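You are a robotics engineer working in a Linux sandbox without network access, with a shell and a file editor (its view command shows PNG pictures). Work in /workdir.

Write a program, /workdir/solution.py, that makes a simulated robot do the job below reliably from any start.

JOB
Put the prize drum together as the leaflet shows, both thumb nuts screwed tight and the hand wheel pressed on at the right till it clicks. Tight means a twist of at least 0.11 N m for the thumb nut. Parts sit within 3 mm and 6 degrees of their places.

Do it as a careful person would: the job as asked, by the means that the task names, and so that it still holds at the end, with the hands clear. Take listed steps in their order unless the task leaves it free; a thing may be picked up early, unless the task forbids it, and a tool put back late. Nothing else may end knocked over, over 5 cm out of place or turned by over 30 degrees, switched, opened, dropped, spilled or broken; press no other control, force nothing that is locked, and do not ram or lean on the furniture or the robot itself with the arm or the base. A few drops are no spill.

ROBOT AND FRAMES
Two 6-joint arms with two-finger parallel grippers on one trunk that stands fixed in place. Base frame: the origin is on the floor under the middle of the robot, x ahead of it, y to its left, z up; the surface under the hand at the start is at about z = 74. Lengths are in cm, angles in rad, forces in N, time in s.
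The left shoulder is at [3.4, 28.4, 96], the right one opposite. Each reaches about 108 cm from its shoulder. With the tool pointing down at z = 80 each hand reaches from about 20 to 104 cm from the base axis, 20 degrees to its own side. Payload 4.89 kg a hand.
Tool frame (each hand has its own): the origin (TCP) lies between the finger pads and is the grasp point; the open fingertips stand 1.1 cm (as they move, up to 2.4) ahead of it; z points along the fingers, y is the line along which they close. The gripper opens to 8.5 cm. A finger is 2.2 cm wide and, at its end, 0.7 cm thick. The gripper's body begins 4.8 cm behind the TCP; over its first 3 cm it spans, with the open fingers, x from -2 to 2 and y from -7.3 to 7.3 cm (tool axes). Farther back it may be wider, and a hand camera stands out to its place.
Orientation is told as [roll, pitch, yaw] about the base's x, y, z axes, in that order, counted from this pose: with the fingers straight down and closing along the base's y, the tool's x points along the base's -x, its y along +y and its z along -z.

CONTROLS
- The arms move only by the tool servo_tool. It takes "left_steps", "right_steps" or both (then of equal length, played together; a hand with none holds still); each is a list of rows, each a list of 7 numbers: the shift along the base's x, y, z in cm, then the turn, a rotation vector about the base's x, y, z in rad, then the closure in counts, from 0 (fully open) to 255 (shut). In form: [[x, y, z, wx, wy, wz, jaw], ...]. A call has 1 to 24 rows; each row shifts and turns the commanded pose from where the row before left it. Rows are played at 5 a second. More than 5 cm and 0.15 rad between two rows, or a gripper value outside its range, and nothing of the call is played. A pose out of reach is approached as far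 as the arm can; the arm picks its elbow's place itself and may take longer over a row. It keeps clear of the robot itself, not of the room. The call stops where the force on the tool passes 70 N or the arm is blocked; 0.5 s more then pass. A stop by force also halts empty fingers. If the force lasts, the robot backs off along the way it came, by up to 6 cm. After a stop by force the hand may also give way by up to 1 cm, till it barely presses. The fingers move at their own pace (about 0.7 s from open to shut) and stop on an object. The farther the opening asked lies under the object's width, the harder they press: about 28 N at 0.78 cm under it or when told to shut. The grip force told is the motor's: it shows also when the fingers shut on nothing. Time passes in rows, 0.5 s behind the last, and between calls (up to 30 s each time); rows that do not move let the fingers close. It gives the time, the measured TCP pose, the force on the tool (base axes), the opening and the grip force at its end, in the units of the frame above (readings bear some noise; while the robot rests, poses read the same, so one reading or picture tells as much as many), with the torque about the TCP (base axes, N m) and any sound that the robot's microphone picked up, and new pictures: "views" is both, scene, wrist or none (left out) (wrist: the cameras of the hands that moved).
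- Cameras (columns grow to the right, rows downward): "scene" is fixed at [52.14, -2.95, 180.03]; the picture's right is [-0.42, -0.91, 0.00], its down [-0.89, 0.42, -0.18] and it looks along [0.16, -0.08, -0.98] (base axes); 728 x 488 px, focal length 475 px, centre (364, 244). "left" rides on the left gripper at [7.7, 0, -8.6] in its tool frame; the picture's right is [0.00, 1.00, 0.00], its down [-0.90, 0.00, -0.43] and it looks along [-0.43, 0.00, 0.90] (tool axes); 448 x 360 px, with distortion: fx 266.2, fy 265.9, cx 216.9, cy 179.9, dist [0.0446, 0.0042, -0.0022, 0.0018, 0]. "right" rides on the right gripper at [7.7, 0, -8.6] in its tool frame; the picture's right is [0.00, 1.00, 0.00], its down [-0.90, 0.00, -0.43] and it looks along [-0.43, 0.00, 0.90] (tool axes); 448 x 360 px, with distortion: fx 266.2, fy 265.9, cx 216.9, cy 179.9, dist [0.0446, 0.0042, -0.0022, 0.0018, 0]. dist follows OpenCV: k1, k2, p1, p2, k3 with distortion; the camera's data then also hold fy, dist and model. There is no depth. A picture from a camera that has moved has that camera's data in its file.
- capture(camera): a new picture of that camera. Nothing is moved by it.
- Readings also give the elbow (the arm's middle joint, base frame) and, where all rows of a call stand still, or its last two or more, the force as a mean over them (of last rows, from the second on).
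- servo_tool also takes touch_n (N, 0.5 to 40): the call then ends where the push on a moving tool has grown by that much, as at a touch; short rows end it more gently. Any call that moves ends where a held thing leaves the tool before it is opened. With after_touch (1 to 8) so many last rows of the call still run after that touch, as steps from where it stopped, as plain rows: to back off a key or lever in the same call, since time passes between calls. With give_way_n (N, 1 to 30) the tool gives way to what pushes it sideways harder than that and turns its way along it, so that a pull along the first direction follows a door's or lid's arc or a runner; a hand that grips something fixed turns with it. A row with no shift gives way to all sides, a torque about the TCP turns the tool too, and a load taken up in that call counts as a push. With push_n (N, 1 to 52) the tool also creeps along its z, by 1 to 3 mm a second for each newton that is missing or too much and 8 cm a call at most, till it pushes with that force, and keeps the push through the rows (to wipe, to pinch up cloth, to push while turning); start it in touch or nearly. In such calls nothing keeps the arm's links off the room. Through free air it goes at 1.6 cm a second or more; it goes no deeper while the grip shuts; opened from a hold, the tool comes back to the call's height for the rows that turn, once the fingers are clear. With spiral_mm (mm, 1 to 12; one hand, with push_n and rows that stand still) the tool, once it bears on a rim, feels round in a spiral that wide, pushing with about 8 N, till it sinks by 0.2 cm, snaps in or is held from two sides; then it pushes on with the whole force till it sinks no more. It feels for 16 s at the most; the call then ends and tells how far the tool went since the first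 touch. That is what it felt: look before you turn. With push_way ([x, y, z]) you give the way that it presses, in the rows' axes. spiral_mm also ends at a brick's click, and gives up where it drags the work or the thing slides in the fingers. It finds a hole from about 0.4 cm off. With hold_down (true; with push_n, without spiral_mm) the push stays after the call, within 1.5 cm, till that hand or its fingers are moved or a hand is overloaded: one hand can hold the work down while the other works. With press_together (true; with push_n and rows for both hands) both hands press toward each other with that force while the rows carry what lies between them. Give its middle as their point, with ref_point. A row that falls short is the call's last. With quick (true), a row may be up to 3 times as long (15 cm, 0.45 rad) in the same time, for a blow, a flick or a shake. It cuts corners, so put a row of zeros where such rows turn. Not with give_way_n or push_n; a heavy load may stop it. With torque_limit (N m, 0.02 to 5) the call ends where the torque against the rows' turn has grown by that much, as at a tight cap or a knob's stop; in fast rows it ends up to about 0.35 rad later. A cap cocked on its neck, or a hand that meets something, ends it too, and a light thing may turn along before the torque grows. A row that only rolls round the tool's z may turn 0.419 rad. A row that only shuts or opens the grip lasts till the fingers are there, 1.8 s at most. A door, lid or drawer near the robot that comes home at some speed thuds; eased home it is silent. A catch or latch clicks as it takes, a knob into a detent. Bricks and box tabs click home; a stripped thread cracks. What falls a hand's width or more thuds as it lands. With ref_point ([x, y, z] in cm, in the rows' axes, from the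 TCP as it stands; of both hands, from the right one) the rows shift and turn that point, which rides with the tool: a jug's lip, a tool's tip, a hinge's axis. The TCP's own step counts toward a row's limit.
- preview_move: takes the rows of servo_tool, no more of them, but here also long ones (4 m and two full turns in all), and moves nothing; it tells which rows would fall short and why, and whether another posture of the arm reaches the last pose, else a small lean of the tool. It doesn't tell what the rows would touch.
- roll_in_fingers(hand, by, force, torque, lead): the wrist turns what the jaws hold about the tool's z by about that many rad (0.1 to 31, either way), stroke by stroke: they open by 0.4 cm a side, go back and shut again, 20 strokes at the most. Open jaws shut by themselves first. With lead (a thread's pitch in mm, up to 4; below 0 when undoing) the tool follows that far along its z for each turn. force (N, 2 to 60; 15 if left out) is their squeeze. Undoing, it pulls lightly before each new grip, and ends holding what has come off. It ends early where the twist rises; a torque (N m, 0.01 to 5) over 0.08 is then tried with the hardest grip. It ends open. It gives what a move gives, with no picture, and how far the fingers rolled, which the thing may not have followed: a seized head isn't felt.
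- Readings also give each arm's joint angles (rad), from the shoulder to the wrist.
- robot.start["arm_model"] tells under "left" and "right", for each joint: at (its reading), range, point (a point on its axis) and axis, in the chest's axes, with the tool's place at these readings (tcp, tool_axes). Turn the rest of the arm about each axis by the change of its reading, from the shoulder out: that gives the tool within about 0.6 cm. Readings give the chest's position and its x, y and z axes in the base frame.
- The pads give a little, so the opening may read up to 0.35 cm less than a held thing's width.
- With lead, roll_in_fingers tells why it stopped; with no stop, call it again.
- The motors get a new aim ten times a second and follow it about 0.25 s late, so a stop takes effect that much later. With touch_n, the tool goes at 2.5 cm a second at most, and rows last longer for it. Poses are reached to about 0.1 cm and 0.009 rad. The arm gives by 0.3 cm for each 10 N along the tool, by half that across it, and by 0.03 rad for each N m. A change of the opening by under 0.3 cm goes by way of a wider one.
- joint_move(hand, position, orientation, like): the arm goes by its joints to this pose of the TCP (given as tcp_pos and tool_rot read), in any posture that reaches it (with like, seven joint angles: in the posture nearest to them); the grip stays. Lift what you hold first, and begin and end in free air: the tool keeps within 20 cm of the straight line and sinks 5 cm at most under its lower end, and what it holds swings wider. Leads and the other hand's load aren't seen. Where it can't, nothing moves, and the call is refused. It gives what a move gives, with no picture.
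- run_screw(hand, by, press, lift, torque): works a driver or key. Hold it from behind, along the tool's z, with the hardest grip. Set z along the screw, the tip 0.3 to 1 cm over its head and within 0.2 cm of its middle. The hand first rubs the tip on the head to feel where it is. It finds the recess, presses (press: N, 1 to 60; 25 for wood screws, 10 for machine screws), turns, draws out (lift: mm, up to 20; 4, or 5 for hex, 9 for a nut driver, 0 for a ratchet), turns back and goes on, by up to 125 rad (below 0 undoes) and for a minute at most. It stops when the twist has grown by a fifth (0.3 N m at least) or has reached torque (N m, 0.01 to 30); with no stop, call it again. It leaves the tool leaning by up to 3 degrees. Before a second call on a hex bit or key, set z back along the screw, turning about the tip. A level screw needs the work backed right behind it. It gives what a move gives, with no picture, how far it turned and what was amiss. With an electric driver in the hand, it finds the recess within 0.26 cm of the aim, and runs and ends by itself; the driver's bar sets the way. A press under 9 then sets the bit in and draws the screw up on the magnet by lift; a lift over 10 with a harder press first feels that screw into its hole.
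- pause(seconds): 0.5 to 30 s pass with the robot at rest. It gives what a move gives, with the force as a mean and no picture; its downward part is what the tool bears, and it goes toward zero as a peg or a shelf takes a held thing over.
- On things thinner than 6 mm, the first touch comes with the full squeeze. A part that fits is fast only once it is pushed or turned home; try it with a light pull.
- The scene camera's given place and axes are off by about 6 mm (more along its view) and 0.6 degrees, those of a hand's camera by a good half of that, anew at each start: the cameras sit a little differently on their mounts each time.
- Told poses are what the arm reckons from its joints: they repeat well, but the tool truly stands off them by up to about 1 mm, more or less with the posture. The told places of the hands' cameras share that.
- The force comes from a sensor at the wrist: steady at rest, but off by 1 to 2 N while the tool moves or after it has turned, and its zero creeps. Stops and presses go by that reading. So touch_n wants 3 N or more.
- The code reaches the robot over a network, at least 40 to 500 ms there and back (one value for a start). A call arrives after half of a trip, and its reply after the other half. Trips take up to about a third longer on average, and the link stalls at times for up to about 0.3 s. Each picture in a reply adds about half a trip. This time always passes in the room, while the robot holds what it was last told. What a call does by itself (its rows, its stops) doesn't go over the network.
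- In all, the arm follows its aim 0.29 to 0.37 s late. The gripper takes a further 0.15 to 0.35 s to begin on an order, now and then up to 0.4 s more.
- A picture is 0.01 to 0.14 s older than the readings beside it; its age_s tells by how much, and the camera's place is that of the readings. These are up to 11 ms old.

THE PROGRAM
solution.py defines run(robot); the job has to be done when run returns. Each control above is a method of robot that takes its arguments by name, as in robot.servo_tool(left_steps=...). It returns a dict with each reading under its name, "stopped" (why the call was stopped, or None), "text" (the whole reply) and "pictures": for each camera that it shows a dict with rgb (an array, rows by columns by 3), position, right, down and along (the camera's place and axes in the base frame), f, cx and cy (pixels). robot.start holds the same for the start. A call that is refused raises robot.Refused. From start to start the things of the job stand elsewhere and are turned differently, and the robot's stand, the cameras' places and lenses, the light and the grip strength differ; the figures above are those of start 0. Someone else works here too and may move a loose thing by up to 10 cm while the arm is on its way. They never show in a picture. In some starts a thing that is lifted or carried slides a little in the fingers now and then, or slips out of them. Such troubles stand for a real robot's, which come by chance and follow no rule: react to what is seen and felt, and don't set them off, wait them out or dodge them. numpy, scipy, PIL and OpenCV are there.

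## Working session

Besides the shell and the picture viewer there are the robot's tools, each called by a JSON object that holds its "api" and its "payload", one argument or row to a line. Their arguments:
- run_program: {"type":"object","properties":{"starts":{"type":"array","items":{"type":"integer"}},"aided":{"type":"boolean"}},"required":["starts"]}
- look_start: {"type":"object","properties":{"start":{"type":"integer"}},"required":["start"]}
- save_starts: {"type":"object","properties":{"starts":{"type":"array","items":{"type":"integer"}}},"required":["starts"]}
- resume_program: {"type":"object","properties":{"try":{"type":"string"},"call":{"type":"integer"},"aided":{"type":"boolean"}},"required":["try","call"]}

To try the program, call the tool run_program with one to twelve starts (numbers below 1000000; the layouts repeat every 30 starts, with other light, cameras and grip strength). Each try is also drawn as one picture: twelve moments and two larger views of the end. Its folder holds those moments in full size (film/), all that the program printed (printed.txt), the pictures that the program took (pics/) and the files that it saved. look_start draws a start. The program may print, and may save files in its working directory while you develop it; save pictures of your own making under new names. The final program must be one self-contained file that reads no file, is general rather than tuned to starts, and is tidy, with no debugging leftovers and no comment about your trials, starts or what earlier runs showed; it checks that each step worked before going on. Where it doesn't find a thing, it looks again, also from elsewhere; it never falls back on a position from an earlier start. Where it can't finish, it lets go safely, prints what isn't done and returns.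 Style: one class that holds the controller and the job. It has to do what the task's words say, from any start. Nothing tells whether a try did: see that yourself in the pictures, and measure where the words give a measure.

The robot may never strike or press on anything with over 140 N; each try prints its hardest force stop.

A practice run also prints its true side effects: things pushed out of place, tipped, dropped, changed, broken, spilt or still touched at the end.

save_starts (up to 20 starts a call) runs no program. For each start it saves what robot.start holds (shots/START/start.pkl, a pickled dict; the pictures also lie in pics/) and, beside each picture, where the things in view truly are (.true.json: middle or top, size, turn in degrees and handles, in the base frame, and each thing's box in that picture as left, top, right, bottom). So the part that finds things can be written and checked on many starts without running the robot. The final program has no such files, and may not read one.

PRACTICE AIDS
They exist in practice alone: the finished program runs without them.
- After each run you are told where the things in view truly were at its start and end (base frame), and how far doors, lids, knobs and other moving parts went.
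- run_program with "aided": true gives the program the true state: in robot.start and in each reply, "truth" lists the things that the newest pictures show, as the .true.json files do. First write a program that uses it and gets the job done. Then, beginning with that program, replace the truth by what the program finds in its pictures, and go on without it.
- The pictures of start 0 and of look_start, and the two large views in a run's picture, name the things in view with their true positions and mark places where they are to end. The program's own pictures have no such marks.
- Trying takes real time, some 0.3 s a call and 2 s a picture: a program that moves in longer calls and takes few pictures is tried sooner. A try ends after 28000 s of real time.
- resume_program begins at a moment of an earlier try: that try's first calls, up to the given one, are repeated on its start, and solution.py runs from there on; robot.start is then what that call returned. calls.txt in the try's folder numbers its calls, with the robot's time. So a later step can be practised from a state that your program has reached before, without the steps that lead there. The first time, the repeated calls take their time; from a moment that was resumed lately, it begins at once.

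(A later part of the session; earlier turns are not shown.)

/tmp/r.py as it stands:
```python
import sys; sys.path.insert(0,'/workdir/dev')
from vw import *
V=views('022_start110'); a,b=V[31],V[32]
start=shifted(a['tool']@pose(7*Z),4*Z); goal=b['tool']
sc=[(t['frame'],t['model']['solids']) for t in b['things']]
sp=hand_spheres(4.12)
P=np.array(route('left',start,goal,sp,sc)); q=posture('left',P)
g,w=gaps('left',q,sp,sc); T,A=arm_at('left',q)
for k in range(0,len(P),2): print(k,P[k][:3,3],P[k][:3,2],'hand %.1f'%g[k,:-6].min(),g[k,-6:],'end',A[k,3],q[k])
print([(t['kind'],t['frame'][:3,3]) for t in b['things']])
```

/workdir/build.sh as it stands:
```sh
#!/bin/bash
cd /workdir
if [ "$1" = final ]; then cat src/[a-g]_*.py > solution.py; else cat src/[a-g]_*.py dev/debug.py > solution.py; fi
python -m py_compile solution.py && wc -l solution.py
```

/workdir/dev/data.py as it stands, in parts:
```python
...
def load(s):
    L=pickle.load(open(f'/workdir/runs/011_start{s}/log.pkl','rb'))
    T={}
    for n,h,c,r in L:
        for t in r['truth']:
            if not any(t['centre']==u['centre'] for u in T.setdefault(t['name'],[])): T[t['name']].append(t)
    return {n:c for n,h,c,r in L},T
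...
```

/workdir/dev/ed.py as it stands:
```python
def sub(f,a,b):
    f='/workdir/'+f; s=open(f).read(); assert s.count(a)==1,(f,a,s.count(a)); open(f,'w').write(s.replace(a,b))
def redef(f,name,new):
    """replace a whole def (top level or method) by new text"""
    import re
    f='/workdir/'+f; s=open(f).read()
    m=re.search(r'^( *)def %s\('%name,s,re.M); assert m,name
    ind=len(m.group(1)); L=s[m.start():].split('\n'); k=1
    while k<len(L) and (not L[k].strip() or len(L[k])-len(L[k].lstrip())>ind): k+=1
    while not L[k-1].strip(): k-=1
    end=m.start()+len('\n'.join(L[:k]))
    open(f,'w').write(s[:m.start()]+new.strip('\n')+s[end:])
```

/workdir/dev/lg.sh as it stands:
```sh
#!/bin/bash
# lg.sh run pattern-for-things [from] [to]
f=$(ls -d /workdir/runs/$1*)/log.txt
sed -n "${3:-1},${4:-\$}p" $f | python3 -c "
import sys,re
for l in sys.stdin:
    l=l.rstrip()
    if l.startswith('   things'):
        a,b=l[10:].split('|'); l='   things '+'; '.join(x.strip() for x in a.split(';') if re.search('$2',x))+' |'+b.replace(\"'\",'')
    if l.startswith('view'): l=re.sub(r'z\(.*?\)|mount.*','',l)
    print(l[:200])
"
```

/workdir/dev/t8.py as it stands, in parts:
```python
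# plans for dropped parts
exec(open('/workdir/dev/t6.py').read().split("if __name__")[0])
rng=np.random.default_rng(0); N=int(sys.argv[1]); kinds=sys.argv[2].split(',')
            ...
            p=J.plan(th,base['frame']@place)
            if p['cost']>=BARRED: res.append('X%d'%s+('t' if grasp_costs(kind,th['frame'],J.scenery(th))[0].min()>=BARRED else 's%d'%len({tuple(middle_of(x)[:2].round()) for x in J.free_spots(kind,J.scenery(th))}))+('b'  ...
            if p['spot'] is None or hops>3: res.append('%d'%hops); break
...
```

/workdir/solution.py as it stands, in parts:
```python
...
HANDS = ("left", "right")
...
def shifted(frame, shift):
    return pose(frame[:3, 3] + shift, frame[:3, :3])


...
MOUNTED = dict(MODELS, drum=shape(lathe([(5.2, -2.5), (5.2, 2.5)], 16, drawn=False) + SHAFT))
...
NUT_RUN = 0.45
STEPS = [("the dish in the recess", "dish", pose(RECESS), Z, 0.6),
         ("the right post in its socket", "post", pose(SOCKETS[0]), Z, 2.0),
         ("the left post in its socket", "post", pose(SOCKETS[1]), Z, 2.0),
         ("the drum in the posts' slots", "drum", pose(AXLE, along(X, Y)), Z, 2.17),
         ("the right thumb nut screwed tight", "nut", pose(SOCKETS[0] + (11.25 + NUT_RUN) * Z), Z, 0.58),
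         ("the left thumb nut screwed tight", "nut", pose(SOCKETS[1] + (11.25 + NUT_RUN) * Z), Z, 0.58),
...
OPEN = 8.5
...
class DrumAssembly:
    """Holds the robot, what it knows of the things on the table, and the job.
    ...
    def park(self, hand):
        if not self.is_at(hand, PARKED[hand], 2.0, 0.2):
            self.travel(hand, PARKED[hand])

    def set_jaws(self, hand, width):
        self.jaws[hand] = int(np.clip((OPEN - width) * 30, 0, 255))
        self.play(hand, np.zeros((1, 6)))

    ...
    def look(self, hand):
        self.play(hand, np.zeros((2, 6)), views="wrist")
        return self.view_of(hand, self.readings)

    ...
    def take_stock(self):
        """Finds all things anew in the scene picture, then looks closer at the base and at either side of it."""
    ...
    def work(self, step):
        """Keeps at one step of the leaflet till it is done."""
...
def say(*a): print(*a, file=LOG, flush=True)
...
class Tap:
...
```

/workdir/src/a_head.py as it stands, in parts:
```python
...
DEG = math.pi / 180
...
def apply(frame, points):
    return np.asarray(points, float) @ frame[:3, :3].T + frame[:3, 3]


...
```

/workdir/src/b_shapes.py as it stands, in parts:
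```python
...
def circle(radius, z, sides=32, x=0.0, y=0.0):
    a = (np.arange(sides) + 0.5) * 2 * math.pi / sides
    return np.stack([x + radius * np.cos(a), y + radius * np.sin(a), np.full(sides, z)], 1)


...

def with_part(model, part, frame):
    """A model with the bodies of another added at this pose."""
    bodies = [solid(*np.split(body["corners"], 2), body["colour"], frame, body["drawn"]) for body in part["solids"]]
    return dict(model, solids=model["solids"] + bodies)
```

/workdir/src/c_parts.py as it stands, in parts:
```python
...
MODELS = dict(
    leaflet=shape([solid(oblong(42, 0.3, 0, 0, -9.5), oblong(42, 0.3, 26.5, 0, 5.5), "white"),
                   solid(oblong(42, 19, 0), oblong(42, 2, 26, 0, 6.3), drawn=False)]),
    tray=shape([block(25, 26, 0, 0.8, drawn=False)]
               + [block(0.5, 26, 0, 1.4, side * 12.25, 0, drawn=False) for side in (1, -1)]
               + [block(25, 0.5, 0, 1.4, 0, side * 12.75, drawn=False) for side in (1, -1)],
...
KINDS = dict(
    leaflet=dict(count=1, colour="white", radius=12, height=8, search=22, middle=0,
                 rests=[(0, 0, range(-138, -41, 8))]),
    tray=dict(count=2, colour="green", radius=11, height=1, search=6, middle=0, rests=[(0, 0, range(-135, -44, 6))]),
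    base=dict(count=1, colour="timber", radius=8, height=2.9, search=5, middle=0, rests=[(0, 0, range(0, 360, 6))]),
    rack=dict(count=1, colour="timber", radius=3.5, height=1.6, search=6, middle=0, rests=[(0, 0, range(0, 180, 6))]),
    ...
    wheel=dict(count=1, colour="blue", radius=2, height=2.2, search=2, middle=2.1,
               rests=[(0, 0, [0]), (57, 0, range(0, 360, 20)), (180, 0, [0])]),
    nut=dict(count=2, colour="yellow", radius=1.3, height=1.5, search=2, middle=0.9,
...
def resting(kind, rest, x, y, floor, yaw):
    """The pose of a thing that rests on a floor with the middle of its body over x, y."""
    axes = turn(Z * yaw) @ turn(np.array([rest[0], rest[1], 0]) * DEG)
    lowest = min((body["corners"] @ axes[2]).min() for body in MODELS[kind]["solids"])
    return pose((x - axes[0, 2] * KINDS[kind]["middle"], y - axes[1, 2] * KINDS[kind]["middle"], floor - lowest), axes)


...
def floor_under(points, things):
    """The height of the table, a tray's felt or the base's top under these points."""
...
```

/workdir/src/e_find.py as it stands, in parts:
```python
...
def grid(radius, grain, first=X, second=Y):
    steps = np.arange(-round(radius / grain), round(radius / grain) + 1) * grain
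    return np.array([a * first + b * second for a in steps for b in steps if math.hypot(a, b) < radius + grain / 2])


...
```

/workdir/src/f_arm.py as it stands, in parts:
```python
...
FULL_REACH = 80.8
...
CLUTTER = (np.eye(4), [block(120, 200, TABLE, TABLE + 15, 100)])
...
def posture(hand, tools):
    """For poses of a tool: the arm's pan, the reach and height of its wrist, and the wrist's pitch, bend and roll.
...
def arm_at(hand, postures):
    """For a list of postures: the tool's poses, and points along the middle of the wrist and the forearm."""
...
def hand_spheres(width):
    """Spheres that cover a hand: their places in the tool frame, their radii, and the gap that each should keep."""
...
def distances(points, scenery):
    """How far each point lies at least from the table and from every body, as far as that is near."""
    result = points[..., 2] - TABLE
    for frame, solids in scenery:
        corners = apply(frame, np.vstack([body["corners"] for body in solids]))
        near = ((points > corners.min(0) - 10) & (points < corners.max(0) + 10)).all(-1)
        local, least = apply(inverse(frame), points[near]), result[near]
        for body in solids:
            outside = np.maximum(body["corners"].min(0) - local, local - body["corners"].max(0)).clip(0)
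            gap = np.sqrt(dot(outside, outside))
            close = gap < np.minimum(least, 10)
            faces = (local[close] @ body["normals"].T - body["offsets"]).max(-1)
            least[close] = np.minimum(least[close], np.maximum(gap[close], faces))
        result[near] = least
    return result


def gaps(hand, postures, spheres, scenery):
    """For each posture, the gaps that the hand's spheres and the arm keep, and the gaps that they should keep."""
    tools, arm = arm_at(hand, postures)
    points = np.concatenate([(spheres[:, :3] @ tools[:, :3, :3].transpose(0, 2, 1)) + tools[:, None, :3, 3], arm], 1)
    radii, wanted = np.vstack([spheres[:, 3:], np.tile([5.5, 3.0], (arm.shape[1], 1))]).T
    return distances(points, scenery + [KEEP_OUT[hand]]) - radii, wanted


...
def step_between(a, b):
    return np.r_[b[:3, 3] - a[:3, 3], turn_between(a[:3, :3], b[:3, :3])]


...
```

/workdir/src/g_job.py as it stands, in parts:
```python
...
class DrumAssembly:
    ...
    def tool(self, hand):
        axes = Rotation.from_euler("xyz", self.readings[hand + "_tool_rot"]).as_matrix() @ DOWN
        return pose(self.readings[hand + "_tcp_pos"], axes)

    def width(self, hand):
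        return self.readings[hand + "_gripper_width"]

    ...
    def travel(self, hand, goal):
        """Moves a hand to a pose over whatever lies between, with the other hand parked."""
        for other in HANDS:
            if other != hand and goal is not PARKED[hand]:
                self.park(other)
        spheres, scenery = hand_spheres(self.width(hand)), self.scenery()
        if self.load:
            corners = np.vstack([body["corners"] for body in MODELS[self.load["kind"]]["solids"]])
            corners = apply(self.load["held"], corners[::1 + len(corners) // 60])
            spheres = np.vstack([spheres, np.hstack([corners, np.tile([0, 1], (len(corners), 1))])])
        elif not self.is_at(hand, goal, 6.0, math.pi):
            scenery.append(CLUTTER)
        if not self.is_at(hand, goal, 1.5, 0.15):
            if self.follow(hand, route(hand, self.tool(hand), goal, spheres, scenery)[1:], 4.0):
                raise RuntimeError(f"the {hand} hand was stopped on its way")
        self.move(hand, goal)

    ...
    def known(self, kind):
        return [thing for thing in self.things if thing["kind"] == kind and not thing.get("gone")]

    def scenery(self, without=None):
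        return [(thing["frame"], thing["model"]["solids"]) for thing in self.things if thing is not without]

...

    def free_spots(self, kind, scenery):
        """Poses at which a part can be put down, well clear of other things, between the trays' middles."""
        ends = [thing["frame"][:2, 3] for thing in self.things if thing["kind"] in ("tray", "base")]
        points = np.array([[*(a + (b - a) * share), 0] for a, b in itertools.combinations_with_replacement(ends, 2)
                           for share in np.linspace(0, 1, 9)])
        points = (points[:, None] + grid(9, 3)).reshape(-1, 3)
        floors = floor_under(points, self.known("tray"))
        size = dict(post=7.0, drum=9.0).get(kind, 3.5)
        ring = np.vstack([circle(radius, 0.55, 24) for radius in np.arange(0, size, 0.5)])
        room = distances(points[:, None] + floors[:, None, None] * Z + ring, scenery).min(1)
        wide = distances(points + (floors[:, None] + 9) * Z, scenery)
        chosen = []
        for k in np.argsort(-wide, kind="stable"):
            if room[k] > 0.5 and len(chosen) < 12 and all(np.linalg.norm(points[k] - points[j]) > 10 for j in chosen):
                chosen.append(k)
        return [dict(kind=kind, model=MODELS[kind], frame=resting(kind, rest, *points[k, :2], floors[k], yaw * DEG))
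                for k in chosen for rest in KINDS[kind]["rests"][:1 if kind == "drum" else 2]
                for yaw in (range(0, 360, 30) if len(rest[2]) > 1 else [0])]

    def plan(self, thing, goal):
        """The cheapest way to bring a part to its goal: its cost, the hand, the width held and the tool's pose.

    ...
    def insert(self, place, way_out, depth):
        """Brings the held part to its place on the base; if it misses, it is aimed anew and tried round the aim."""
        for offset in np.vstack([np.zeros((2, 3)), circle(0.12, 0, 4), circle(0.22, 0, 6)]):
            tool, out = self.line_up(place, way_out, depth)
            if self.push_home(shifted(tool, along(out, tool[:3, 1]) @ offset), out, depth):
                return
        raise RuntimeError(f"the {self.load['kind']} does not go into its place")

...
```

```bash
cd /workdir; cat > /tmp/e.py <<'EOF'
import sys; sys.path.insert(0,'/workdir/dev')
from ed import *
redef('src/f_arm.py','route','''
def route(hand, start, goal, spheres, scenery, shunned):
    """Poses from the start to the goal, by the arm's joints and raised wherever that keeps the hand clear.

    The way keeps off the scenery, and passes through the shunned bodies as briefly as it can.
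    """
    ends, lifts = posture(hand, np.array([start, goal])), np.arange(0, 46, 3.0)
    tools = arm_at(hand, np.linspace(*ends, 9))[0]
    steps = np.array([step_between(a, b) for a, b in zip(tools, tools[1:])]).reshape(-1, 2, 3)
    count = math.ceil(8 * (np.linalg.norm(steps, axis=2) / [2.5, 0.1]).max())
    nodes = np.linspace(*ends, count + 1)[:, None] + np.outer(lifts, [0, 0, 1, 0, 0, 0])
    nodes[..., 1] = np.minimum(nodes[..., 1], np.sqrt(np.maximum(FULL_REACH ** 2 - nodes[..., 2] ** 2, 0)))
    tight, inside = (np.maximum(3 - gaps(hand, nodes.reshape(-1, 6), spheres, bodies)[0].min(1), 0)
                     for bodies in (scenery, shunned))
    total, came_from = np.where(lifts == 0, 0, np.inf), []
    for costs in (tight ** 3 + inside.clip(0, 3)).reshape(count + 1, -1) + 0.002 * lifts:
        climb = np.cumsum(costs + 0.02) - costs / 2
        options = total[:, None] + np.abs(climb[:, None] - climb) + 0.3 * (lifts[:, None] != lifts)
        options += (costs[:, None] + costs) / 2
        came_from.append(options.argmin(0))
        total = options.min(0)
    path, level = [], 0
    for column, origins in zip(nodes[::-1], came_from[::-1]):
        path += list(column[np.linspace(level, origins[level], abs(level - origins[level]) + 1).round().astype(int)])
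        level = origins[level]
    return list(arm_at(hand, np.array(path[::-1]))[0][1:])
''')
sub('src/g_job.py','''        spheres, scenery = hand_spheres(self.width(hand)), self.scenery()
''','''        spheres, shunned = hand_spheres(self.width(hand)), []
''')
sub('src/g_job.py','''            scenery.append(CLUTTER)
''','''            shunned = [CLUTTER]
''')
sub('src/g_job.py','''route(hand, self.tool(hand), goal, spheres, scenery)[1:], 4.0)''','''route(hand, self.tool(hand), goal, spheres, self.scenery(), shunned), 4.0)''')
sub('src/c_parts.py','''               rests=[(0, 0, [0]), (57, 0, range(0, 360, 20)), (180, 0, [0])]),''','''               rests=[(0, 0, [0]), (57, 0, range(0, 360, 20)), (90, 0, range(0, 360, 20)), (180, 0, [0])]),''')
redef('src/g_job.py','free_spots','''
    def free_spots(self, kind, scenery):
        """Ways in which a part can be put down, well clear of other things, between the trays' middles."""
        ends = [thing["frame"][:2, 3] for thing in self.things if thing["kind"] in ("tray", "base")]
        points = np.array([[*(a + (b - a) * share), 0] for a, b in itertools.combinations_with_replacement(ends, 2)
                           for share in np.linspace(0, 1, 9)])
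        points = (points[:, None] + grid(9, 3)).reshape(-1, 3)
        points[:, 2] = floor_under(points, self.known("tray"))
        points = points[np.argsort(-distances(points + 9 * Z, scenery), kind="stable")]
        spots = []
        for rest in KINDS[kind]["rests"][:1 if kind == "drum" else -1]:
            corners = apply(resting(kind, rest, 0, 0, 0, 0), corners_of(MODELS[kind]["solids"]))
            size = np.clip(np.linalg.norm(corners[:, :2], axis=1).max() + 0.7, 3.5, 9)
            ring, chosen = np.vstack([circle(radius, 0.55, 24) for radius in np.arange(0, size, 0.5)]), []
            for point in points[distances(points[:, None] + ring, scenery).min(1) > 0.5]:
                if len(chosen) < 12 and all(np.linalg.norm(point - other) > 10 for other in chosen):
                    chosen.append(point)
            spots += [dict(kind=kind, model=MODELS[kind], frame=resting(kind, rest, *point, yaw * DEG))
                      for point in chosen for yaw in (range(0, 360, 30) if len(rest[2]) > 1 else [0])]
        return spots
''')
sub('src/b_shapes.py','''def with_part(''','''def corners_of(solids):
    return np.vstack([body["corners"] for body in solids])


def with_part(''')
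sub('src/f_arm.py','''np.vstack([body["corners"] for body in solids])''','corners_of(solids)')
sub('src/g_job.py','''np.vstack([body["corners"] for body in MODELS[self.load["kind"]]["solids"]])''','corners_of(MODELS[self.load["kind"]]["solids"])')
sub('src/c_parts.py','''min((body["corners"] @ axes[2]).min() for body in MODELS[kind]["solids"])''','''(corners_of(MODELS[kind]["solids"]) @ axes[2]).min()''')
EOF
python /tmp/e.py; sed -i "s/route('left',start,goal,sp,sc)/route('left',start,goal,sp,sc,[])/" /tmp/r.py; time python /tmp/r.py; (python dev/t8.py 14 wheel > /tmp/o1 &  python dev/t8.py 14 post > /tmp/o2; wait); cat /tmp/o1 /tmp/o2; nproc
```

```text
0 [ 58.59 -33.64  80.65] [ 0.81 -0.2  -0.56] hand 3.8 [ 3.48  7.12  7.12  7.12 13.37 19.62] end [ 46.25 -15.66  86.62] [ 0.96 70.32 -9.38 -0.85  2.15 -2.71]
2 [ 62.79 -31.83  79.35] [ 0.72 -0.19 -0.66] hand 1.9 [ 3.2   9.16  9.16  9.16 15.06 20.97] end [ 50.95 -13.09  88.66] [ 0.89 71.1  -7.34 -0.74  2.03 -2.73]
4 [ 64.69 -30.69  81.74] [ 0.68 -0.18 -0.71] hand 4.5 [ 2.82 13.19 13.19 13.19 18.6  24.02] end [ 53.25 -11.66  92.69] [ 0.85 71.49 -3.31 -0.68  1.97 -2.73]
6 [ 66.45 -29.43  84.19] [ 0.62 -0.17 -0.76] hand 6.5 [23.11 17.21 17.21 17.21 22.07 26.93] end [ 55.49 -10.13  96.71] [ 0.81 71.88  0.71 -0.63  1.91 -2.74]
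8 [ 66.45 -29.43  90.19] [ 0.62 -0.17 -0.76] hand 13.8 [29.11 23.21 23.21 23.21 27.25 31.29] end [ 55.49 -10.13 102.71] [ 0.81 71.88  6.71 -0.63  1.91 -2.74]
10 [ 68.08 -28.05  92.71] [ 0.57 -0.17 -0.81] hand 16.3 [32.69 27.23 27.23 27.23 30.54 33.85] end [ 57.69  -8.51 106.73] [ 0.77 72.27 10.73 -0.58  1.85 -2.74]
12 [ 70.92 -25.    92.02] [ 0.45 -0.17 -0.88] hand 9.9 [33.81 29.27 29.27 29.27 32.03 34.78] end [ 61.93  -5.   108.77] [ 0.7  73.05 12.77 -0.47  1.73 -2.76]
14 [ 73.25 -21.68  91.78] [ 0.31 -0.17 -0.93] hand 8.0 [34.88 31.32 31.32 31.32 33.48 35.64] end [ 65.93  -1.13 110.82] [ 0.62 73.83 14.82 -0.36  1.61 -2.77]
16 [ 75.16 -18.21  92.07] [ 0.18 -0.2  -0.96] hand 6.0 [35.91 33.36 33.36 33.36 34.88 36.39] end [ 69.65   3.08 112.86] [ 0.55 74.61 16.86 -0.26  1.49 -2.78]
18 [ 76.76 -14.68  92.94] [ 0.04 -0.24 -0.97] hand 4.1 [36.9  35.41 35.41 35.41 36.22 37.02] end [ 73.09   7.6  114.91] [ 0.47 75.39 18.91 -0.15  1.37 -2.8 ]
20 [ 78.18 -11.14  94.41] [-0.08 -0.3  -0.95] hand 3.8 [37.88 37.45 37.45 37.45 37.46 37.46] end [ 76.19  12.42 116.95] [ 0.4  76.17 20.95 -0.04  1.25 -2.81]
22 [79.57 -7.61 96.47] [-0.19 -0.38 -0.9 ] hand 5.9 [38.86 39.5  39.5  39.5  38.52 37.53] end [ 78.95  17.51 119.  ] [ 0.32 76.95 23.    0.06  1.13 -2.82]
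24 [80.17 -3.84 99.08] [-0.27 -0.48 -0.84] hand 8.5 [39.84 41.54 41.54 41.54 39.95 38.35] end [ 80.46  23.08 121.04] [ 0.25 76.82 25.04  0.17  1.02 -2.83]
26 [ 80.41  -0.02 102.17] [-0.32 -0.58 -0.75] hand 10.0 [40.84 43.59 43.59 43.59 41.73 39.87] end [ 80.98  28.83 123.09] [ 0.17 76.12 27.09  0.28  0.9  -2.85]
28 [82.26 -0.34 96.17] [-0.32 -0.58 -0.75] hand 5.4 [34.84 37.59 37.59 37.59 36.5  35.41] end [ 82.82  28.51 117.09] [ 0.17 78.   21.09  0.28  0.9  -2.85]
30 [82.76 -0.43 90.17] [-0.32 -0.58 -0.75] hand 2.0 [ 9.84 31.59 31.59 31.59 31.85 32.11] end [ 83.33  28.42 111.09] [ 0.17 78.51 15.09  0.28  0.9  -2.85]
[('leaflet', array([96.11, -9.65, 74.  ])), ('tray', array([ 66.67, -43.4 ,  73.91])), ('tray', array([64.32, 18.2 , 74.01])), ('base', array([70.52, -9.4 , 74.  ])), ('rack', array([65.51, 12.78, 74.82]))]
wheel (0, 0) 0 0 0 0 0 0 0 1 X23tb 0 0 X25tb 0 1 2s
wheel (57, 0) 0 1 X16t 0 0 X8tb 0 0 0 1 0 0 0 0 2s
wheel (90, 0) 0 0 0 0 0 0 0 X21t X17tb 0 0 0 0 1 2s
wheel (180, 0) 1 1 1 1 1 1 1 1 1 1 1 1 1 1 5s
post (90, 0) 0 0 X26t 0 0 0 0 0 1 1 X18t 0 0 0 2s
post (0, 90) 1 X5t 1 1 1 1 0 X12tb 0 X4t 1 X7t 1 0 4s
2
real	0m0.450s
user	0m0.535s
sys	0m0.058s
```

```bash
cd /workdir; ./build.sh; grep -n '!!' runs/022_start118/log.txt | head; grep -l '!!' runs/0{18,22}*/log.txt | while read f; do echo $f; grep '!!' $f | head -3; done; sed -n '278,286p' runs/022_start118/calls.txt | cut -c1-200
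```

```text
1537 solution.py
141:!! call c282 the wheel is no longer between the fingers
160:!! approach c320 the wheel lies where no hand can take it
202:!! approach c423 the wheel lies where no hand can take it
245:!! approach c530 the wheel lies where no hand can take it
286:!! approach c635 the wheel lies where no hand can take it
runs/018_start72/log.txt
!! reach_for c39 the fingers missed the dish
!! call c103 the dish is no longer between the fingers
!! approach c195 the post lies where no hand can take it
runs/018_start73/log.txt
!! reach_for c277 the fingers met something on their way to the wheel
runs/018_start75/log.txt
!! reach_for c285 the fingers met something on their way to the wheel
!! reach_for c333 the fingers met something on their way to the wheel
runs/022_start105/log.txt
!! reach_for c181 the fingers missed the nut
runs/022_start110/log.txt
!! measure_base c288 the base is not where it was
runs/022_start116/log.txt
!! reach_for c229 the fingers missed the nut
runs/022_start118/log.txt
!! call c282 the wheel is no longer between the fingers
!! approach c320 the wheel lies where no hand can take it
!! approach c423 the wheel lies where no hand can take it
runs/022_start119/log.txt
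!! approach c29 the dish is not where it was
!! reach_for c148 the fingers missed the dish
278 663.3 s servo_tool
279 665.5 s servo_tool
280 667.2 s servo_tool
281 668.2 s servo_tool
282 672.1 s servo_tool
283 673.5 s servo_tool
284 675.0 s servo_tool
285 676.8 s servo_tool
286 680.7 s servo_tool
```

{"api": "resume_program", "payload": {
  "try": "022_start118",
  "call": 283,
  "aided": true
}}

```text
start 118: the program ran to its end; ended at 674 s after 0 calls; force stops 0; side effects: none; picture: runs/023_start118/film.png
truly, at the start (base frame, cm): drum base middle [59.6, -1.6, 75.4], turned -25.0 degrees; drum post middle [56.5, 20.7, 80.9], turned 2.0 degrees; drum post middle [65.5, 20.9, 80.9], turned 2.0 degrees; prize drum middle [67.2, -32.2, 79.6], turned 153.0 degrees; catch dish middle [50.7, 35.7, 75.9], turned 10.0 degrees; thumb nut middle [69.9, 24.5, 75.7], turned -53.0 degrees; thumb nut middle [64.1, 33.9, 75.7], turned -114.0 degrees; hand wheel middle [45.7, -30.5, 75.4], turned -15.0 degrees; drum post tray middle [58.9, 26.2, 75.2], turned -88.0 degrees; drum wheel tray middle [62.7, -31.5, 74.7], turned -91.0 degrees; prize drum leaflet middle [90.7, -1.1, 87.3], turned -97.0 degrees
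truly, at the end (base frame, cm): drum base middle [59.6, -1.6, 75.4], turned -25.0 degrees; drum post middle [67.1, -1.8, 80.9], turned -25.0 degrees; drum post middle [54.7, 4.0, 80.9], turned -24.0 degrees; prize drum middle [61.9, 0.6, 85.3], turned -115.0 degrees; catch dish middle [57.5, -6.3, 77.3], turned 14.0 degrees; thumb nut middle [54.7, 4.0, 87.0], turned 28.0 degrees; thumb nut middle [67.1, -1.8, 87.0], turned -100.0 degrees; hand wheel middle [54.6, -25.7, 76.2], turned -44.0 degrees; drum wheel tray middle [62.7, -31.5, 74.7], turned -91.0 degrees; prize drum leaflet middle [90.7, -1.1, 87.3], turned -97.0 degrees; drum post tray middle [58.9, 26.2, 75.2], turned -88.0 degrees
CRASH KeyError('left')
```

```bash
cd /workdir; cat > dev/resume.py <<'EOF'


def run(robot):
    t = Tap(robot)
    try:
        pics = {}
        for c in ("scene", "left", "right"): pics.update(robot.capture(camera=c)["pictures"])
        t.start = dict(robot.start, pictures=pics)
        J = DrumAssembly(t)
        for h in HANDS: J.set_jaws(h, OPEN)
        for h in HANDS: J.look(h)
        model = MODELS["base"]
        for name, kind, place, *_ in STEPS[:DONE]:
            if kind == "nut": place = shifted(place, -NUT_RUN * Z)
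            J.done[name] = kind, place; model = with_part(model, MOUNTED[kind], place); J.expected[kind] -= 1
        J.models["base"] = model
        J.take_stock()
        for step in STEPS[DONE:]: J.work(step)
        for h in HANDS: J.park(h)
    except KeyboardInterrupt: print("CUT OFF by the dev hook")
    except Exception as e: say(traceback.format_exc()); print("CRASH", repr(e)[:200])
    finally:
        say("end cpu %.0f" % time.process_time()); pickle.dump(VIEWS, open("views.pkl", "wb"))
EOF
./build.sh; (echo "DONE = 6"; cat dev/resume.py) >> solution.py
```

```text
1537 solution.py
```

{"api": "resume_program", "payload": {
  "try": "022_start118",
  "call": 283,
  "aided": true
}}

```text
start 118: the program ran to its end; ended at 860 s after 101 calls; force stops 0; side effects: none; picture: runs/024_start118/film.png
truly, at the start (base frame, cm): drum base middle [59.6, -1.6, 75.4], turned -25.0 degrees; drum post middle [56.5, 20.7, 80.9], turned 2.0 degrees; drum post middle [65.5, 20.9, 80.9], turned 2.0 degrees; prize drum middle [67.2, -32.2, 79.6], turned 153.0 degrees; catch dish middle [50.7, 35.7, 75.9], turned 10.0 degrees; thumb nut middle [69.9, 24.5, 75.7], turned -53.0 degrees; thumb nut middle [64.1, 33.9, 75.7], turned -114.0 degrees; hand wheel middle [45.7, -30.5, 75.4], turned -15.0 degrees; drum post tray middle [58.9, 26.2, 75.2], turned -88.0 degrees; drum wheel tray middle [62.7, -31.5, 74.7], turned -91.0 degrees; prize drum leaflet middle [90.7, -1.1, 87.3], turned -97.0 degrees
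truly, at the end (base frame, cm): drum base middle [59.6, -1.6, 75.4], turned -25.0 degrees; drum post middle [67.1, -1.8, 80.9], turned -25.0 degrees; drum post middle [54.7, 4.0, 81.0], turned -25.0 degrees; prize drum middle [61.8, 0.7, 85.3], turned -115.0 degrees; catch dish middle [57.5, -6.3, 77.3], turned 14.0 degrees; thumb nut middle [54.7, 4.0, 87.0], turned 27.0 degrees; thumb nut middle [67.1, -1.8, 87.0], turned -100.0 degrees; hand wheel middle [70.3, -3.2, 85.3], turned -115.0 degrees; drum post tray middle [58.9, 26.2, 75.2], turned -88.0 degrees; drum wheel tray middle [62.7, -31.5, 74.7], turned -91.0 degrees
```

```bash
cd /workdir; dev/lg.sh 024 wheel
```

```text
view 1 left c3 t678 (34.97 37.95 107.95)y-180 
view 2 right c4 t680 (58.48 -23.05 91.38)y-121 
view 3 scene c9 t687
   things wheel(54.0 -25.8 76.9) r0 y0 m1.54 s0.64 | missing []
view 4 right c14 t700 (64.63 -32.16 101.45)y180 
   things wheel(54.8 -25.7 75.6) r180 y-0 m1.34 s0.67 | missing []
view 5 right c19 t709 (61.58 -2.24 101.50)y180 
   things wheel(54.8 -25.6 75.6) r180 y0 m1.33 s0.70 | missing []
view 6 left c27 t726 (60.61 25.39 101.52)y180 
   things  | missing []
=== mount wheel c27 t726 cpu 9
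  plan wheel 7.1 right 4.15 (55.74 -25.83 77.48)z(-0.68 0.18 -0.71)y165 spot (54.52 -26.23 76.88)z(0.87 -0.50 0.00)y60
view 7 right c37 t748 (60.58 -27.07 82.37)y165 
   things wheel(54.8 -25.7 75.7) r180 y-1 m1.38 s0.62 | missing []
  plan wheel 6.2 right 4.15 (55.78 -25.98 77.55)z(-0.68 0.19 -0.70)y164 spot (54.52 -26.23 76.88)z(0.87 -0.50 0.00)y60
    c42 r 5 (55.82 -26.07 77.60) F(0.2 -0.1 0.0) w 5.83
view 8 right c54 t780 (54.81 -26.34 80.82)y150
   refind load (54.67 -26.26 79.61)z(0.86 -0.50 0.03)y66 moved (0.02 -0.07 0.22) (-1.3 0.0 -0.0) m1.03 s0.70 L283
    c56 r 3 (54.71 -26.35 78.18) F(-0.2 -0.3 0.7) w 4.15 stopped in row 22 (right hand): touch
  plan wheel 0.4 right 4.15 (56.34 -27.28 77.88)z(-0.00 -0.00 -1.00)y150
view 9 right c66 t802 (56.39 -27.25 84.84)y150 
   things wheel(56.3 -27.5 76.9) r90 y59 m1.18 s0.67 | missing []
  plan wheel 0.2 right 4.15 (56.30 -27.51 77.93)z(-0.00 0.00 -1.00)y149
    c71 r 5 (56.29 -27.43 78.02) F(0.2 0.5 0.4) w 5.83
view 10 right c81 t826 (73.69 -4.77 86.35)y155
   refind load (71.78 -3.88 85.28)z(0.91 -0.42 0.00)y65 moved (-0.04 -0.02 0.06) (0.3 -0.0 -0.1) m1.05 s0.79 L298
   refind base (59.78 -1.60 73.99)z(-0.01 -0.00 1.00)y-25 moved (-0.04 -0.02 0.07) (0.2 0.0 0.2) m1.48 s0.88 L243
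    c85 r 5 (71.59 -3.67 86.45) F(0.1 -0.1 -0.4) w 4.12
    c86 r 5 (70.61 -3.11 86.42) F(2.9 -1.8 -0.6) w 4.12 heard: snap; stopped in row 24 (right hand): touch
  push wheel True (71.06 -3.55 86.41)z(0.01 -0.00 -1.00)y155 err (-0.45 0.44 0.01)
view 11 right c93 t850 (70.49 -3.11 93.47)y155 
   refind base (59.73 -1.62 73.98)z(-0.00 -0.00 1.00)y-25 moved (-0.05 -0.02 -0.02) (0.1 -0.1 0.1) m1.38 s0.85 L263
   refind sits (69.08 -2.65 85.22)z(0.91 -0.42 -0.02)y65 moved (-0.01 -0.12 -0.06) (1.4 -0.4 -0.1) m1.02 s0.67 L194
  sits wheel True
end cpu 23
```

```bash
cd /workdir; ./build.sh
```

```text
1537 solution.py
```

{"api": "run_program", "payload": {
  "starts": [120,121,122,123,124,125,126,127,128,129,130,131],
  "aided": true
}}

```text
start 120: the program ran to its end; ended at 1170 s after 480 calls; force stops 0; side effects: none; picture: runs/025_start120/film.png
truly, at the start (base frame, cm): drum base middle [72.6, -17.1, 75.4], turned -54.0 degrees; drum post middle [70.9, 6.9, 80.9], turned -4.0 degrees; drum post middle [79.9, 6.4, 80.9], turned -4.0 degrees; prize drum middle [81.4, -48.2, 79.6], turned 152.0 degrees; catch dish middle [69.6, 22.0, 75.9], turned 26.0 degrees; thumb nut middle [84.8, 21.4, 75.7], turned -3.0 degrees; thumb nut middle [78.4, 10.7, 75.7], turned -26.0 degrees; hand wheel middle [61.1, -52.3, 75.6], turned 105.0 degrees; drum wheel tray middle [76.9, -47.5, 74.7], turned -92.0 degrees; drum post tray middle [73.7, 12.3, 75.2], turned -94.0 degrees
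truly, at the end (base frame, cm): drum base middle [72.6, -17.1, 75.4], turned -54.0 degrees; drum post middle [79.0, -20.8, 80.9], turned -54.0 degrees; drum post middle [70.9, -9.8, 81.0], turned -54.0 degrees; prize drum middle [75.5, -16.1, 85.3], turned 36.0 degrees; catch dish middle [68.4, -20.2, 77.3], turned 36.0 degrees; thumb nut middle [70.9, -9.8, 87.0], turned -5.0 degrees; thumb nut middle [79.0, -20.9, 87.0], turned -28.0 degrees; hand wheel middle [81.0, -23.7, 85.3], turned -144.0 degrees
Setback with the dish in the recess: the dish is not where it was.
Setback with the dish in the recess: the fingers missed the dish.
The prize drum is put together.

start 121: the program ran to its end; ended at 960 s after 359 calls; force stops 0; side effects: none; picture: runs/025_start121/film.png
truly, at the start (base frame, cm): drum base middle [73.4, -10.3, 75.4], turned -87.0 degrees; drum post middle [61.4, 19.6, 80.9], turned 0.0 degrees; drum post middle [70.4, 19.6, 80.9], turned 0.0 degrees; prize drum middle [68.1, -37.2, 79.6], turned 152.0 degrees; catch dish middle [70.2, 7.1, 75.1], turned 17.0 degrees; thumb nut middle [63.3, 31.3, 75.7], turned -136.0 degrees; thumb nut middle [60.5, 25.5, 75.7], turned 119.0 degrees; hand wheel middle [59.7, -30.7, 76.2], turned -141.0 degrees; drum wheel tray middle [63.7, -36.1, 74.7], turned -96.0 degrees; drum post tray middle [63.9, 25.1, 75.2], turned -90.0 degrees; prize drum leaflet middle [97.9, -5.7, 87.3], turned -99.0 degrees
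truly, at the end (base frame, cm): drum base middle [73.4, -10.3, 75.4], turned -87.0 degrees; drum post middle [76.8, -16.9, 80.9], turned -87.0 degrees; drum post middle [76.0, -3.2, 81.0], turned -87.0 degrees; prize drum middle [76.5, -11.0, 85.3], turned 3.0 degrees; catch dish middle [68.2, -10.6, 77.3], turned 20.0 degrees; thumb nut middle [76.0, -3.1, 87.0], turned 167.0 degrees; thumb nut middle [76.8, -16.9, 87.0], turned 121.0 degrees; hand wheel middle [77.0, -20.3, 85.3], turned 3.0 degrees; drum wheel tray middle [63.7, -36.1, 74.7], turned -96.0 degrees
Setback with the dish in the recess: the fingers missed the dish.
The prize drum is put together.

start 122: the program ran to its end; ended at 814 s after 358 calls; force stops 0; side effects: none; picture: runs/025_start122/film.png
truly, at the start (base frame, cm): drum base middle [63.8, -16.8, 75.4], turned 93.0 degrees; drum post middle [64.7, 12.6, 80.9], turned 2.0 degrees; drum post middle [73.7, 12.9, 80.9], turned 2.0 degrees; prize drum middle [69.5, -47.4, 79.6], turned 139.0 degrees; catch dish middle [46.8, 1.0, 75.1], turned -11.0 degrees; thumb nut middle [73.4, 24.2, 75.7], turned -109.0 degrees; thumb nut middle [64.3, 28.0, 75.7], turned -72.0 degrees; hand wheel middle [50.9, -43.5, 75.4], turned 146.0 degrees; drum post tray middle [67.0, 18.2, 75.2], turned -88.0 degrees; drum wheel tray middle [65.3, -45.7, 74.7], turned -105.0 degrees; prize drum leaflet middle [98.9, -15.4, 87.3], turned -89.0 degrees
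truly, at the end (base frame, cm): drum base middle [63.8, -16.8, 75.4], turned 93.0 degrees; drum post middle [60.5, -10.2, 80.9], turned 93.0 degrees; drum post middle [61.2, -23.8, 81.0], turned -87.0 degrees; prize drum middle [60.7, -16.1, 85.3], turned 3.0 degrees; catch dish middle [69.0, -16.6, 77.3], turned -8.0 degrees; thumb nut middle [60.5, -10.1, 87.0], turned -165.0 degrees; thumb nut middle [61.2, -23.9, 87.0], turned -61.0 degrees; hand wheel middle [60.2, -6.8, 85.3], turned 3.0 degrees
The prize drum is put together.

start 123: the program ran to its end; ended at 791 s after 307 calls; force stops 0; side effects: none; picture: runs/025_start123/film.png
truly, at the start (base frame, cm): drum base middle [69.2, -16.1, 75.4], turned 101.0 degrees; drum post middle [62.5, 12.0, 80.9], turned 0.0 degrees; drum post middle [71.5, 12.0, 80.9], turned 0.0 degrees; prize drum middle [71.7, -44.3, 79.6], turned 163.0 degrees; catch dish middle [49.2, 0.1, 75.1], turned -139.0 degrees; thumb nut middle [81.1, 9.1, 74.9], turned 19.0 degrees; thumb nut middle [69.1, 7.0, 75.7], turned -130.0 degrees; hand wheel middle [51.4, -33.7, 75.4], turned 84.0 degrees; drum post tray middle [65.0, 17.5, 75.2], turned -90.0 degrees; drum wheel tray middle [67.2, -44.4, 74.7], turned -81.0 degrees; prize drum leaflet middle [99.8, -10.7, 87.3], turned -78.0 degrees
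truly, at the end (base frame, cm): drum base middle [69.2, -16.1, 75.4], turned 101.0 degrees; drum post middle [67.6, -23.5, 81.0], turned -79.0 degrees; drum post middle [65.0, -10.1, 80.9], turned 101.0 degrees; prize drum middle [66.1, -15.9, 85.3], turned 11.0 degrees; catch dish middle [74.3, -15.1, 77.3], turned -142.0 degrees; thumb nut middle [65.0, -10.0, 87.0], turned -23.0 degrees; thumb nut middle [67.6, -23.6, 87.0], turned -129.0 degrees; hand wheel middle [64.3, -6.7, 85.3], turned 11.0 degrees
The prize drum is put together.

start 124: the program ran to its end; ended at 785 s after 311 calls; force stops 0; side effects: none; picture: runs/025_start124/film.png
truly, at the start (base frame, cm): drum base middle [53.1, -4.1, 75.4], turned 17.0 degrees; drum post middle [54.0, 19.2, 80.9], turned -5.0 degrees; drum post middle [62.9, 18.4, 80.9], turned -5.0 degrees; prize drum middle [61.2, -40.9, 79.6], turned 164.0 degrees; catch dish middle [55.8, 33.4, 75.9], turned 28.0 degrees; thumb nut middle [49.1, 23.8, 75.7], turned 14.0 degrees; thumb nut middle [47.4, 31.8, 75.7], turned -100.0 degrees; hand wheel middle [47.8, -20.7, 75.4], turned 129.0 degrees; drum post tray middle [57.0, 24.5, 75.2], turned -95.0 degrees; prize drum leaflet middle [89.4, -10.2, 87.3], turned -78.0 degrees
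truly, at the end (base frame, cm): drum base middle [53.1, -4.1, 75.4], turned 17.0 degrees; drum post middle [58.7, 0.7, 80.9], turned 17.0 degrees; drum post middle [45.7, -3.2, 81.0], turned 17.0 degrees; prize drum middle [53.1, -1.0, 85.3], turned -73.0 degrees; catch dish middle [54.5, -9.1, 77.3], turned 29.0 degrees; thumb nut middle [45.6, -3.2, 87.0], turned 96.0 degrees; thumb nut middle [58.8, 0.7, 87.0], turned -93.0 degrees; hand wheel middle [62.1, 1.7, 85.3], turned 107.0 degrees; drum wheel tray middle [56.7, -41.1, 74.7], turned -80.0 degrees; drum post tray middle [57.0, 24.5, 75.2], turned -95.0 degrees
The prize drum is put together.

start 125: the program ran to its end; ended at 888 s after 357 calls; force stops 0; side effects: none; picture: runs/025_start125/film.png
truly, at the start (base frame, cm): drum base middle [65.3, -11.5, 75.4], turned -135.0 degrees; drum post middle [64.2, 14.4, 80.9], turned -11.0 degrees; drum post middle [73.0, 12.6, 80.9], turned -11.0 degrees; prize drum middle [70.5, -45.4, 79.6], turned 143.0 degrees; catch dish middle [58.3, 17.5, 75.9], turned 3.0 degrees; thumb nut middle [76.2, 17.0, 75.7], turned 39.0 degrees; thumb nut middle [63.5, 29.9, 75.7], turned -9.0 degrees; hand wheel middle [63.1, -35.7, 76.2], turned -65.0 degrees; drum post tray middle [67.7, 19.3, 75.2], turned -101.0 degrees; drum wheel tray middle [66.4, -43.5, 74.7], turned -107.0 degrees
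truly, at the end (base frame, cm): drum base middle [65.3, -11.5, 75.4], turned -135.0 degrees; drum post middle [62.6, -18.5, 80.9], turned 45.0 degrees; drum post middle [72.2, -8.8, 81.0], turned 45.0 degrees; prize drum middle [66.8, -14.3, 85.3], turned -45.0 degrees; catch dish middle [61.6, -7.9, 77.3], turned 2.0 degrees; thumb nut middle [72.3, -8.7, 87.0], turned 30.0 degrees; thumb nut middle [62.6, -18.5, 87.0], turned 10.0 degrees; hand wheel middle [60.2, -20.9, 85.3], turned -45.0 degrees
Setback with the right thumb nut screwed tight: the fingers met something on their way to the nut.
The prize drum is put together.

start 126: the program ran to its end; ended at 1240 s after 592 calls; force stops 0; side effects: none; picture: runs/025_start126/film.png
truly, at the start (base frame, cm): drum base middle [67.4, -10.9, 75.4], turned 142.0 degrees; drum post middle [61.9, 15.8, 80.9], turned -10.0 degrees; drum post middle [70.8, 14.2, 80.9], turned -10.0 degrees; prize drum middle [69.1, -44.4, 79.6], turned 153.0 degrees; catch dish middle [56.3, 22.5, 75.9], turned 37.0 degrees; thumb nut middle [76.4, 25.5, 75.7], turned -115.0 degrees; thumb nut middle [66.6, 27.7, 75.7], turned -124.0 degrees; hand wheel middle [61.5, -27.8, 75.4], turned 161.0 degrees; drum post tray middle [65.4, 20.7, 75.2], turned -100.0 degrees; drum wheel tray middle [64.6, -43.7, 74.7], turned -90.0 degrees
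truly, at the end (base frame, cm): drum base middle [67.3, -10.9, 75.4], turned 142.0 degrees; drum post middle [70.8, -17.5, 80.9], turned -38.0 degrees; drum post middle [60.1, -9.1, 80.9], turned -38.0 degrees; prize drum middle [64.6, -12.6, 85.3], turned 52.0 degrees; catch dish middle [70.5, -6.9, 77.3], turned 28.0 degrees; thumb nut middle [70.8, -17.5, 87.0], turned -116.0 degrees; thumb nut middle [60.1, -9.1, 87.0], turned 162.0 degrees; hand wheel middle [57.3, -6.8, 85.3], turned -128.0 degrees; drum wheel tray middle [64.6, -43.7, 74.7], turned -90.0 degrees
Setback with the left post in its socket: the post does not go into its place.
Setback with the right thumb nut screwed tight: the fingers missed the nut.
The prize drum is put together.

start 127: the program ran to its end; ended at 813 s after 321 calls; force stops 0; side effects: none; picture: runs/025_start127/film.png
truly, at the start (base frame, cm): drum base middle [61.7, -2.6, 75.4], turned -88.0 degrees; drum post middle [49.5, 19.2, 80.9], turned -4.0 degrees; drum post middle [58.5, 18.7, 80.9], turned -4.0 degrees; prize drum middle [60.3, -42.0, 79.6], turned 142.0 degrees; catch dish middle [41.7, 18.4, 75.9], turned -44.0 degrees; thumb nut middle [58.9, 29.3, 75.7], turned 71.0 degrees; thumb nut middle [50.9, 33.0, 75.7], turned 141.0 degrees; hand wheel middle [50.4, -20.4, 75.4], turned -9.0 degrees; prize drum leaflet middle [89.1, -5.3, 87.3], turned -74.0 degrees; drum post tray middle [52.3, 24.6, 75.2], turned -94.0 degrees; drum wheel tray middle [56.0, -40.4, 74.7], turned -102.0 degrees
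truly, at the end (base frame, cm): drum base middle [61.7, -2.6, 75.4], turned -88.0 degrees; drum post middle [64.5, 4.3, 80.9], turned 92.0 degrees; drum post middle [64.9, -9.3, 80.9], turned -88.0 degrees; prize drum middle [64.8, -3.5, 85.3], turned 2.0 degrees; catch dish middle [56.5, -2.8, 77.3], turned -42.0 degrees; thumb nut middle [64.5, 4.3, 87.0], turned 77.0 degrees; thumb nut middle [64.9, -9.3, 87.0], turned 84.0 degrees; hand wheel middle [65.1, -12.9, 85.3], turned 2.0 degrees; drum wheel tray middle [56.0, -40.4, 74.7], turned -102.0 degrees; drum post tray middle [52.3, 24.6, 75.2], turned -94.0 degrees
The prize drum is put together.

start 128: the program ran to its end; ended at 795 s after 323 calls; force stops 0; side effects: none; picture: runs/025_start128/film.png
truly, at the start (base frame, cm): drum base middle [62.1, -7.5, 75.4], turned 164.0 degrees; drum post middle [64.0, 23.0, 80.9], turned -7.0 degrees; drum post middle [73.0, 22.0, 80.9], turned -7.0 degrees; prize drum middle [69.6, -33.8, 79.6], turned 154.0 degrees; catch dish middle [79.2, 1.4, 75.1], turned -62.0 degrees; thumb nut middle [70.5, 32.6, 75.7], turned 57.0 degrees; thumb nut middle [58.9, 39.0, 75.7], turned 145.0 degrees; hand wheel middle [47.8, -24.0, 75.4], turned 61.0 degrees; drum post tray middle [67.2, 28.2, 75.2], turned -97.0 degrees; drum wheel tray middle [65.1, -33.2, 74.7], turned -90.0 degrees
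truly, at the end (base frame, cm): drum base middle [62.1, -7.5, 75.4], turned 164.0 degrees; drum post middle [54.7, -8.5, 80.9], turned -16.0 degrees; drum post middle [67.9, -12.2, 81.0], turned -16.0 degrees; prize drum middle [60.4, -10.1, 85.3], turned -105.0 degrees; catch dish middle [63.5, -2.4, 77.3], turned -61.0 degrees; thumb nut middle [54.7, -8.5, 87.0], turned 58.0 degrees; thumb nut middle [67.9, -12.2, 87.0], turned 11.0 degrees; hand wheel middle [51.3, -7.7, 85.3], turned 75.0 degrees
The prize drum is put together.

start 129: the program ran to its end; ended at 972 s after 391 calls; force stops 0; side effects: none; picture: runs/025_start129/film.png
truly, at the start (base frame, cm): drum base middle [64.9, -11.3, 75.4], turned 157.0 degrees; drum post middle [65.3, 13.8, 80.9], turned 8.0 degrees; drum post middle [74.2, 15.0, 80.9], turned 8.0 degrees; prize drum middle [71.9, -47.5, 79.6], turned 153.0 degrees; catch dish middle [61.0, 24.5, 75.9], turned -6.0 degrees; thumb nut middle [76.8, 19.7, 75.7], turned 6.0 degrees; thumb nut middle [69.0, 3.5, 74.9], turned 173.0 degrees; hand wheel middle [54.5, -30.2, 75.6], turned -151.0 degrees; drum post tray middle [67.0, 19.6, 75.2], turned -82.0 degrees
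truly, at the end (base frame, cm): drum base middle [64.9, -11.3, 75.4], turned 157.0 degrees; drum post middle [57.5, -11.5, 80.9], turned -23.0 degrees; drum post middle [70.1, -16.7, 81.0], turned -23.0 degrees; prize drum middle [63.0, -13.8, 85.3], turned 67.0 degrees; catch dish middle [66.9, -6.5, 77.3], turned 0.0 degrees; thumb nut middle [70.2, -16.7, 87.0], turned -102.0 degrees; thumb nut middle [57.5, -11.5, 87.0], turned 155.0 degrees; hand wheel middle [54.3, -10.2, 85.3], turned -113.0 degrees
Setback with the dish in the recess: the fingers met something on their way to the dish.
Setback with the left thumb nut screwed tight: the fingers met something on their way to the nut.
The prize drum is put together.

start 130: the program ran to its end; ended at 938 s after 336 calls; force stops 0; side effects: none; picture: runs/025_start130/film.png
truly, at the start (base frame, cm): drum base middle [72.4, -17.6, 75.4], turned -15.0 degrees; drum post middle [66.0, 15.0, 80.9], turned -3.0 degrees; drum post middle [75.0, 14.5, 80.9], turned -3.0 degrees; prize drum middle [76.9, -44.7, 79.6], turned 151.0 degrees; catch dish middle [60.1, -2.2, 75.1], turned 83.0 degrees; thumb nut middle [78.0, 27.0, 75.7], turned 151.0 degrees; thumb nut middle [66.1, 27.2, 75.7], turned 104.0 degrees; hand wheel middle [63.3, -54.2, 76.2], turned 10.0 degrees; drum post tray middle [68.8, 20.3, 75.2], turned -93.0 degrees; drum wheel tray middle [72.4, -45.2, 74.7], turned -76.0 degrees
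truly, at the end (base frame, cm): drum base middle [72.4, -17.6, 75.4], turned -15.0 degrees; drum post middle [69.7, 3.2, 75.8], turned -9.0 degrees; drum post middle [81.2, -8.8, 76.8], turned -105.0 degrees; prize drum middle [76.9, -44.7, 79.6], turned 151.0 degrees; catch dish middle [71.1, -22.6, 77.3], turned 86.0 degrees; thumb nut middle [78.0, 27.0, 75.7], turned 151.0 degrees; thumb nut middle [66.1, 27.2, 75.7], turned 104.0 degrees; hand wheel middle [63.3, -54.2, 76.2], turned 10.0 degrees; drum post tray middle [68.8, 20.3, 75.2], turned -93.0 degrees; prize drum leaflet middle [102.9, -14.1, 87.3], turned -96.0 degrees; drum wheel tray middle [72.4, -45.2, 74.7], turned -76.0 degrees
Setback with the dish in the recess: the fingers missed the dish.
Setback with the right post in its socket: the post is no longer between the fingers.
Setback with the right post in its socket: the post is no longer between the fingers.
Setback with the right post in its socket: the post is not where it was.
Setback with the right post in its socket: the post is not where it was.
CUT OFF by the dev hook

start 131: the program ran to its end; ended at 1103 s after 459 calls; force stops 0; side effects: none; picture: runs/025_start131/film.png
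truly, at the start (base frame, cm): drum base middle [69.1, -9.0, 75.4], turned 97.0 degrees; drum post middle [56.9, 16.9, 80.9], turned -2.0 degrees; drum post middle [65.9, 16.6, 80.9], turned -2.0 degrees; prize drum middle [66.8, -37.9, 79.6], turned 158.0 degrees; catch dish middle [47.1, -1.3, 75.1], turned 133.0 degrees; thumb nut middle [70.0, 20.7, 75.7], turned 106.0 degrees; thumb nut middle [58.8, 20.7, 75.7], turned -85.0 degrees; hand wheel middle [49.0, -13.6, 75.4], turned 180.0 degrees; drum post tray middle [59.6, 22.3, 75.2], turned -92.0 degrees; drum wheel tray middle [62.2, -37.6, 74.7], turned -86.0 degrees
truly, at the end (base frame, cm): drum base middle [69.0, -9.2, 75.4], turned 98.0 degrees; drum post middle [67.0, -16.5, 81.0], turned 98.0 degrees; drum post middle [65.1, -2.9, 81.0], turned -82.0 degrees; prize drum middle [65.9, -8.8, 85.3], turned 7.0 degrees; catch dish middle [74.1, -8.5, 77.3], turned 126.0 degrees; thumb nut middle [65.1, -2.8, 87.0], turned 45.0 degrees; thumb nut middle [67.0, -16.6, 87.0], turned -118.0 degrees; hand wheel middle [64.7, 0.5, 85.3], turned 8.0 degrees; drum wheel tray middle [62.2, -37.6, 74.7], turned -86.0 degrees; drum post tray middle [59.6, 22.3, 75.2], turned -92.0 degrees
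Setback with the left thumb nut screwed tight: the fingers missed the nut.
The prize drum is put together.
```

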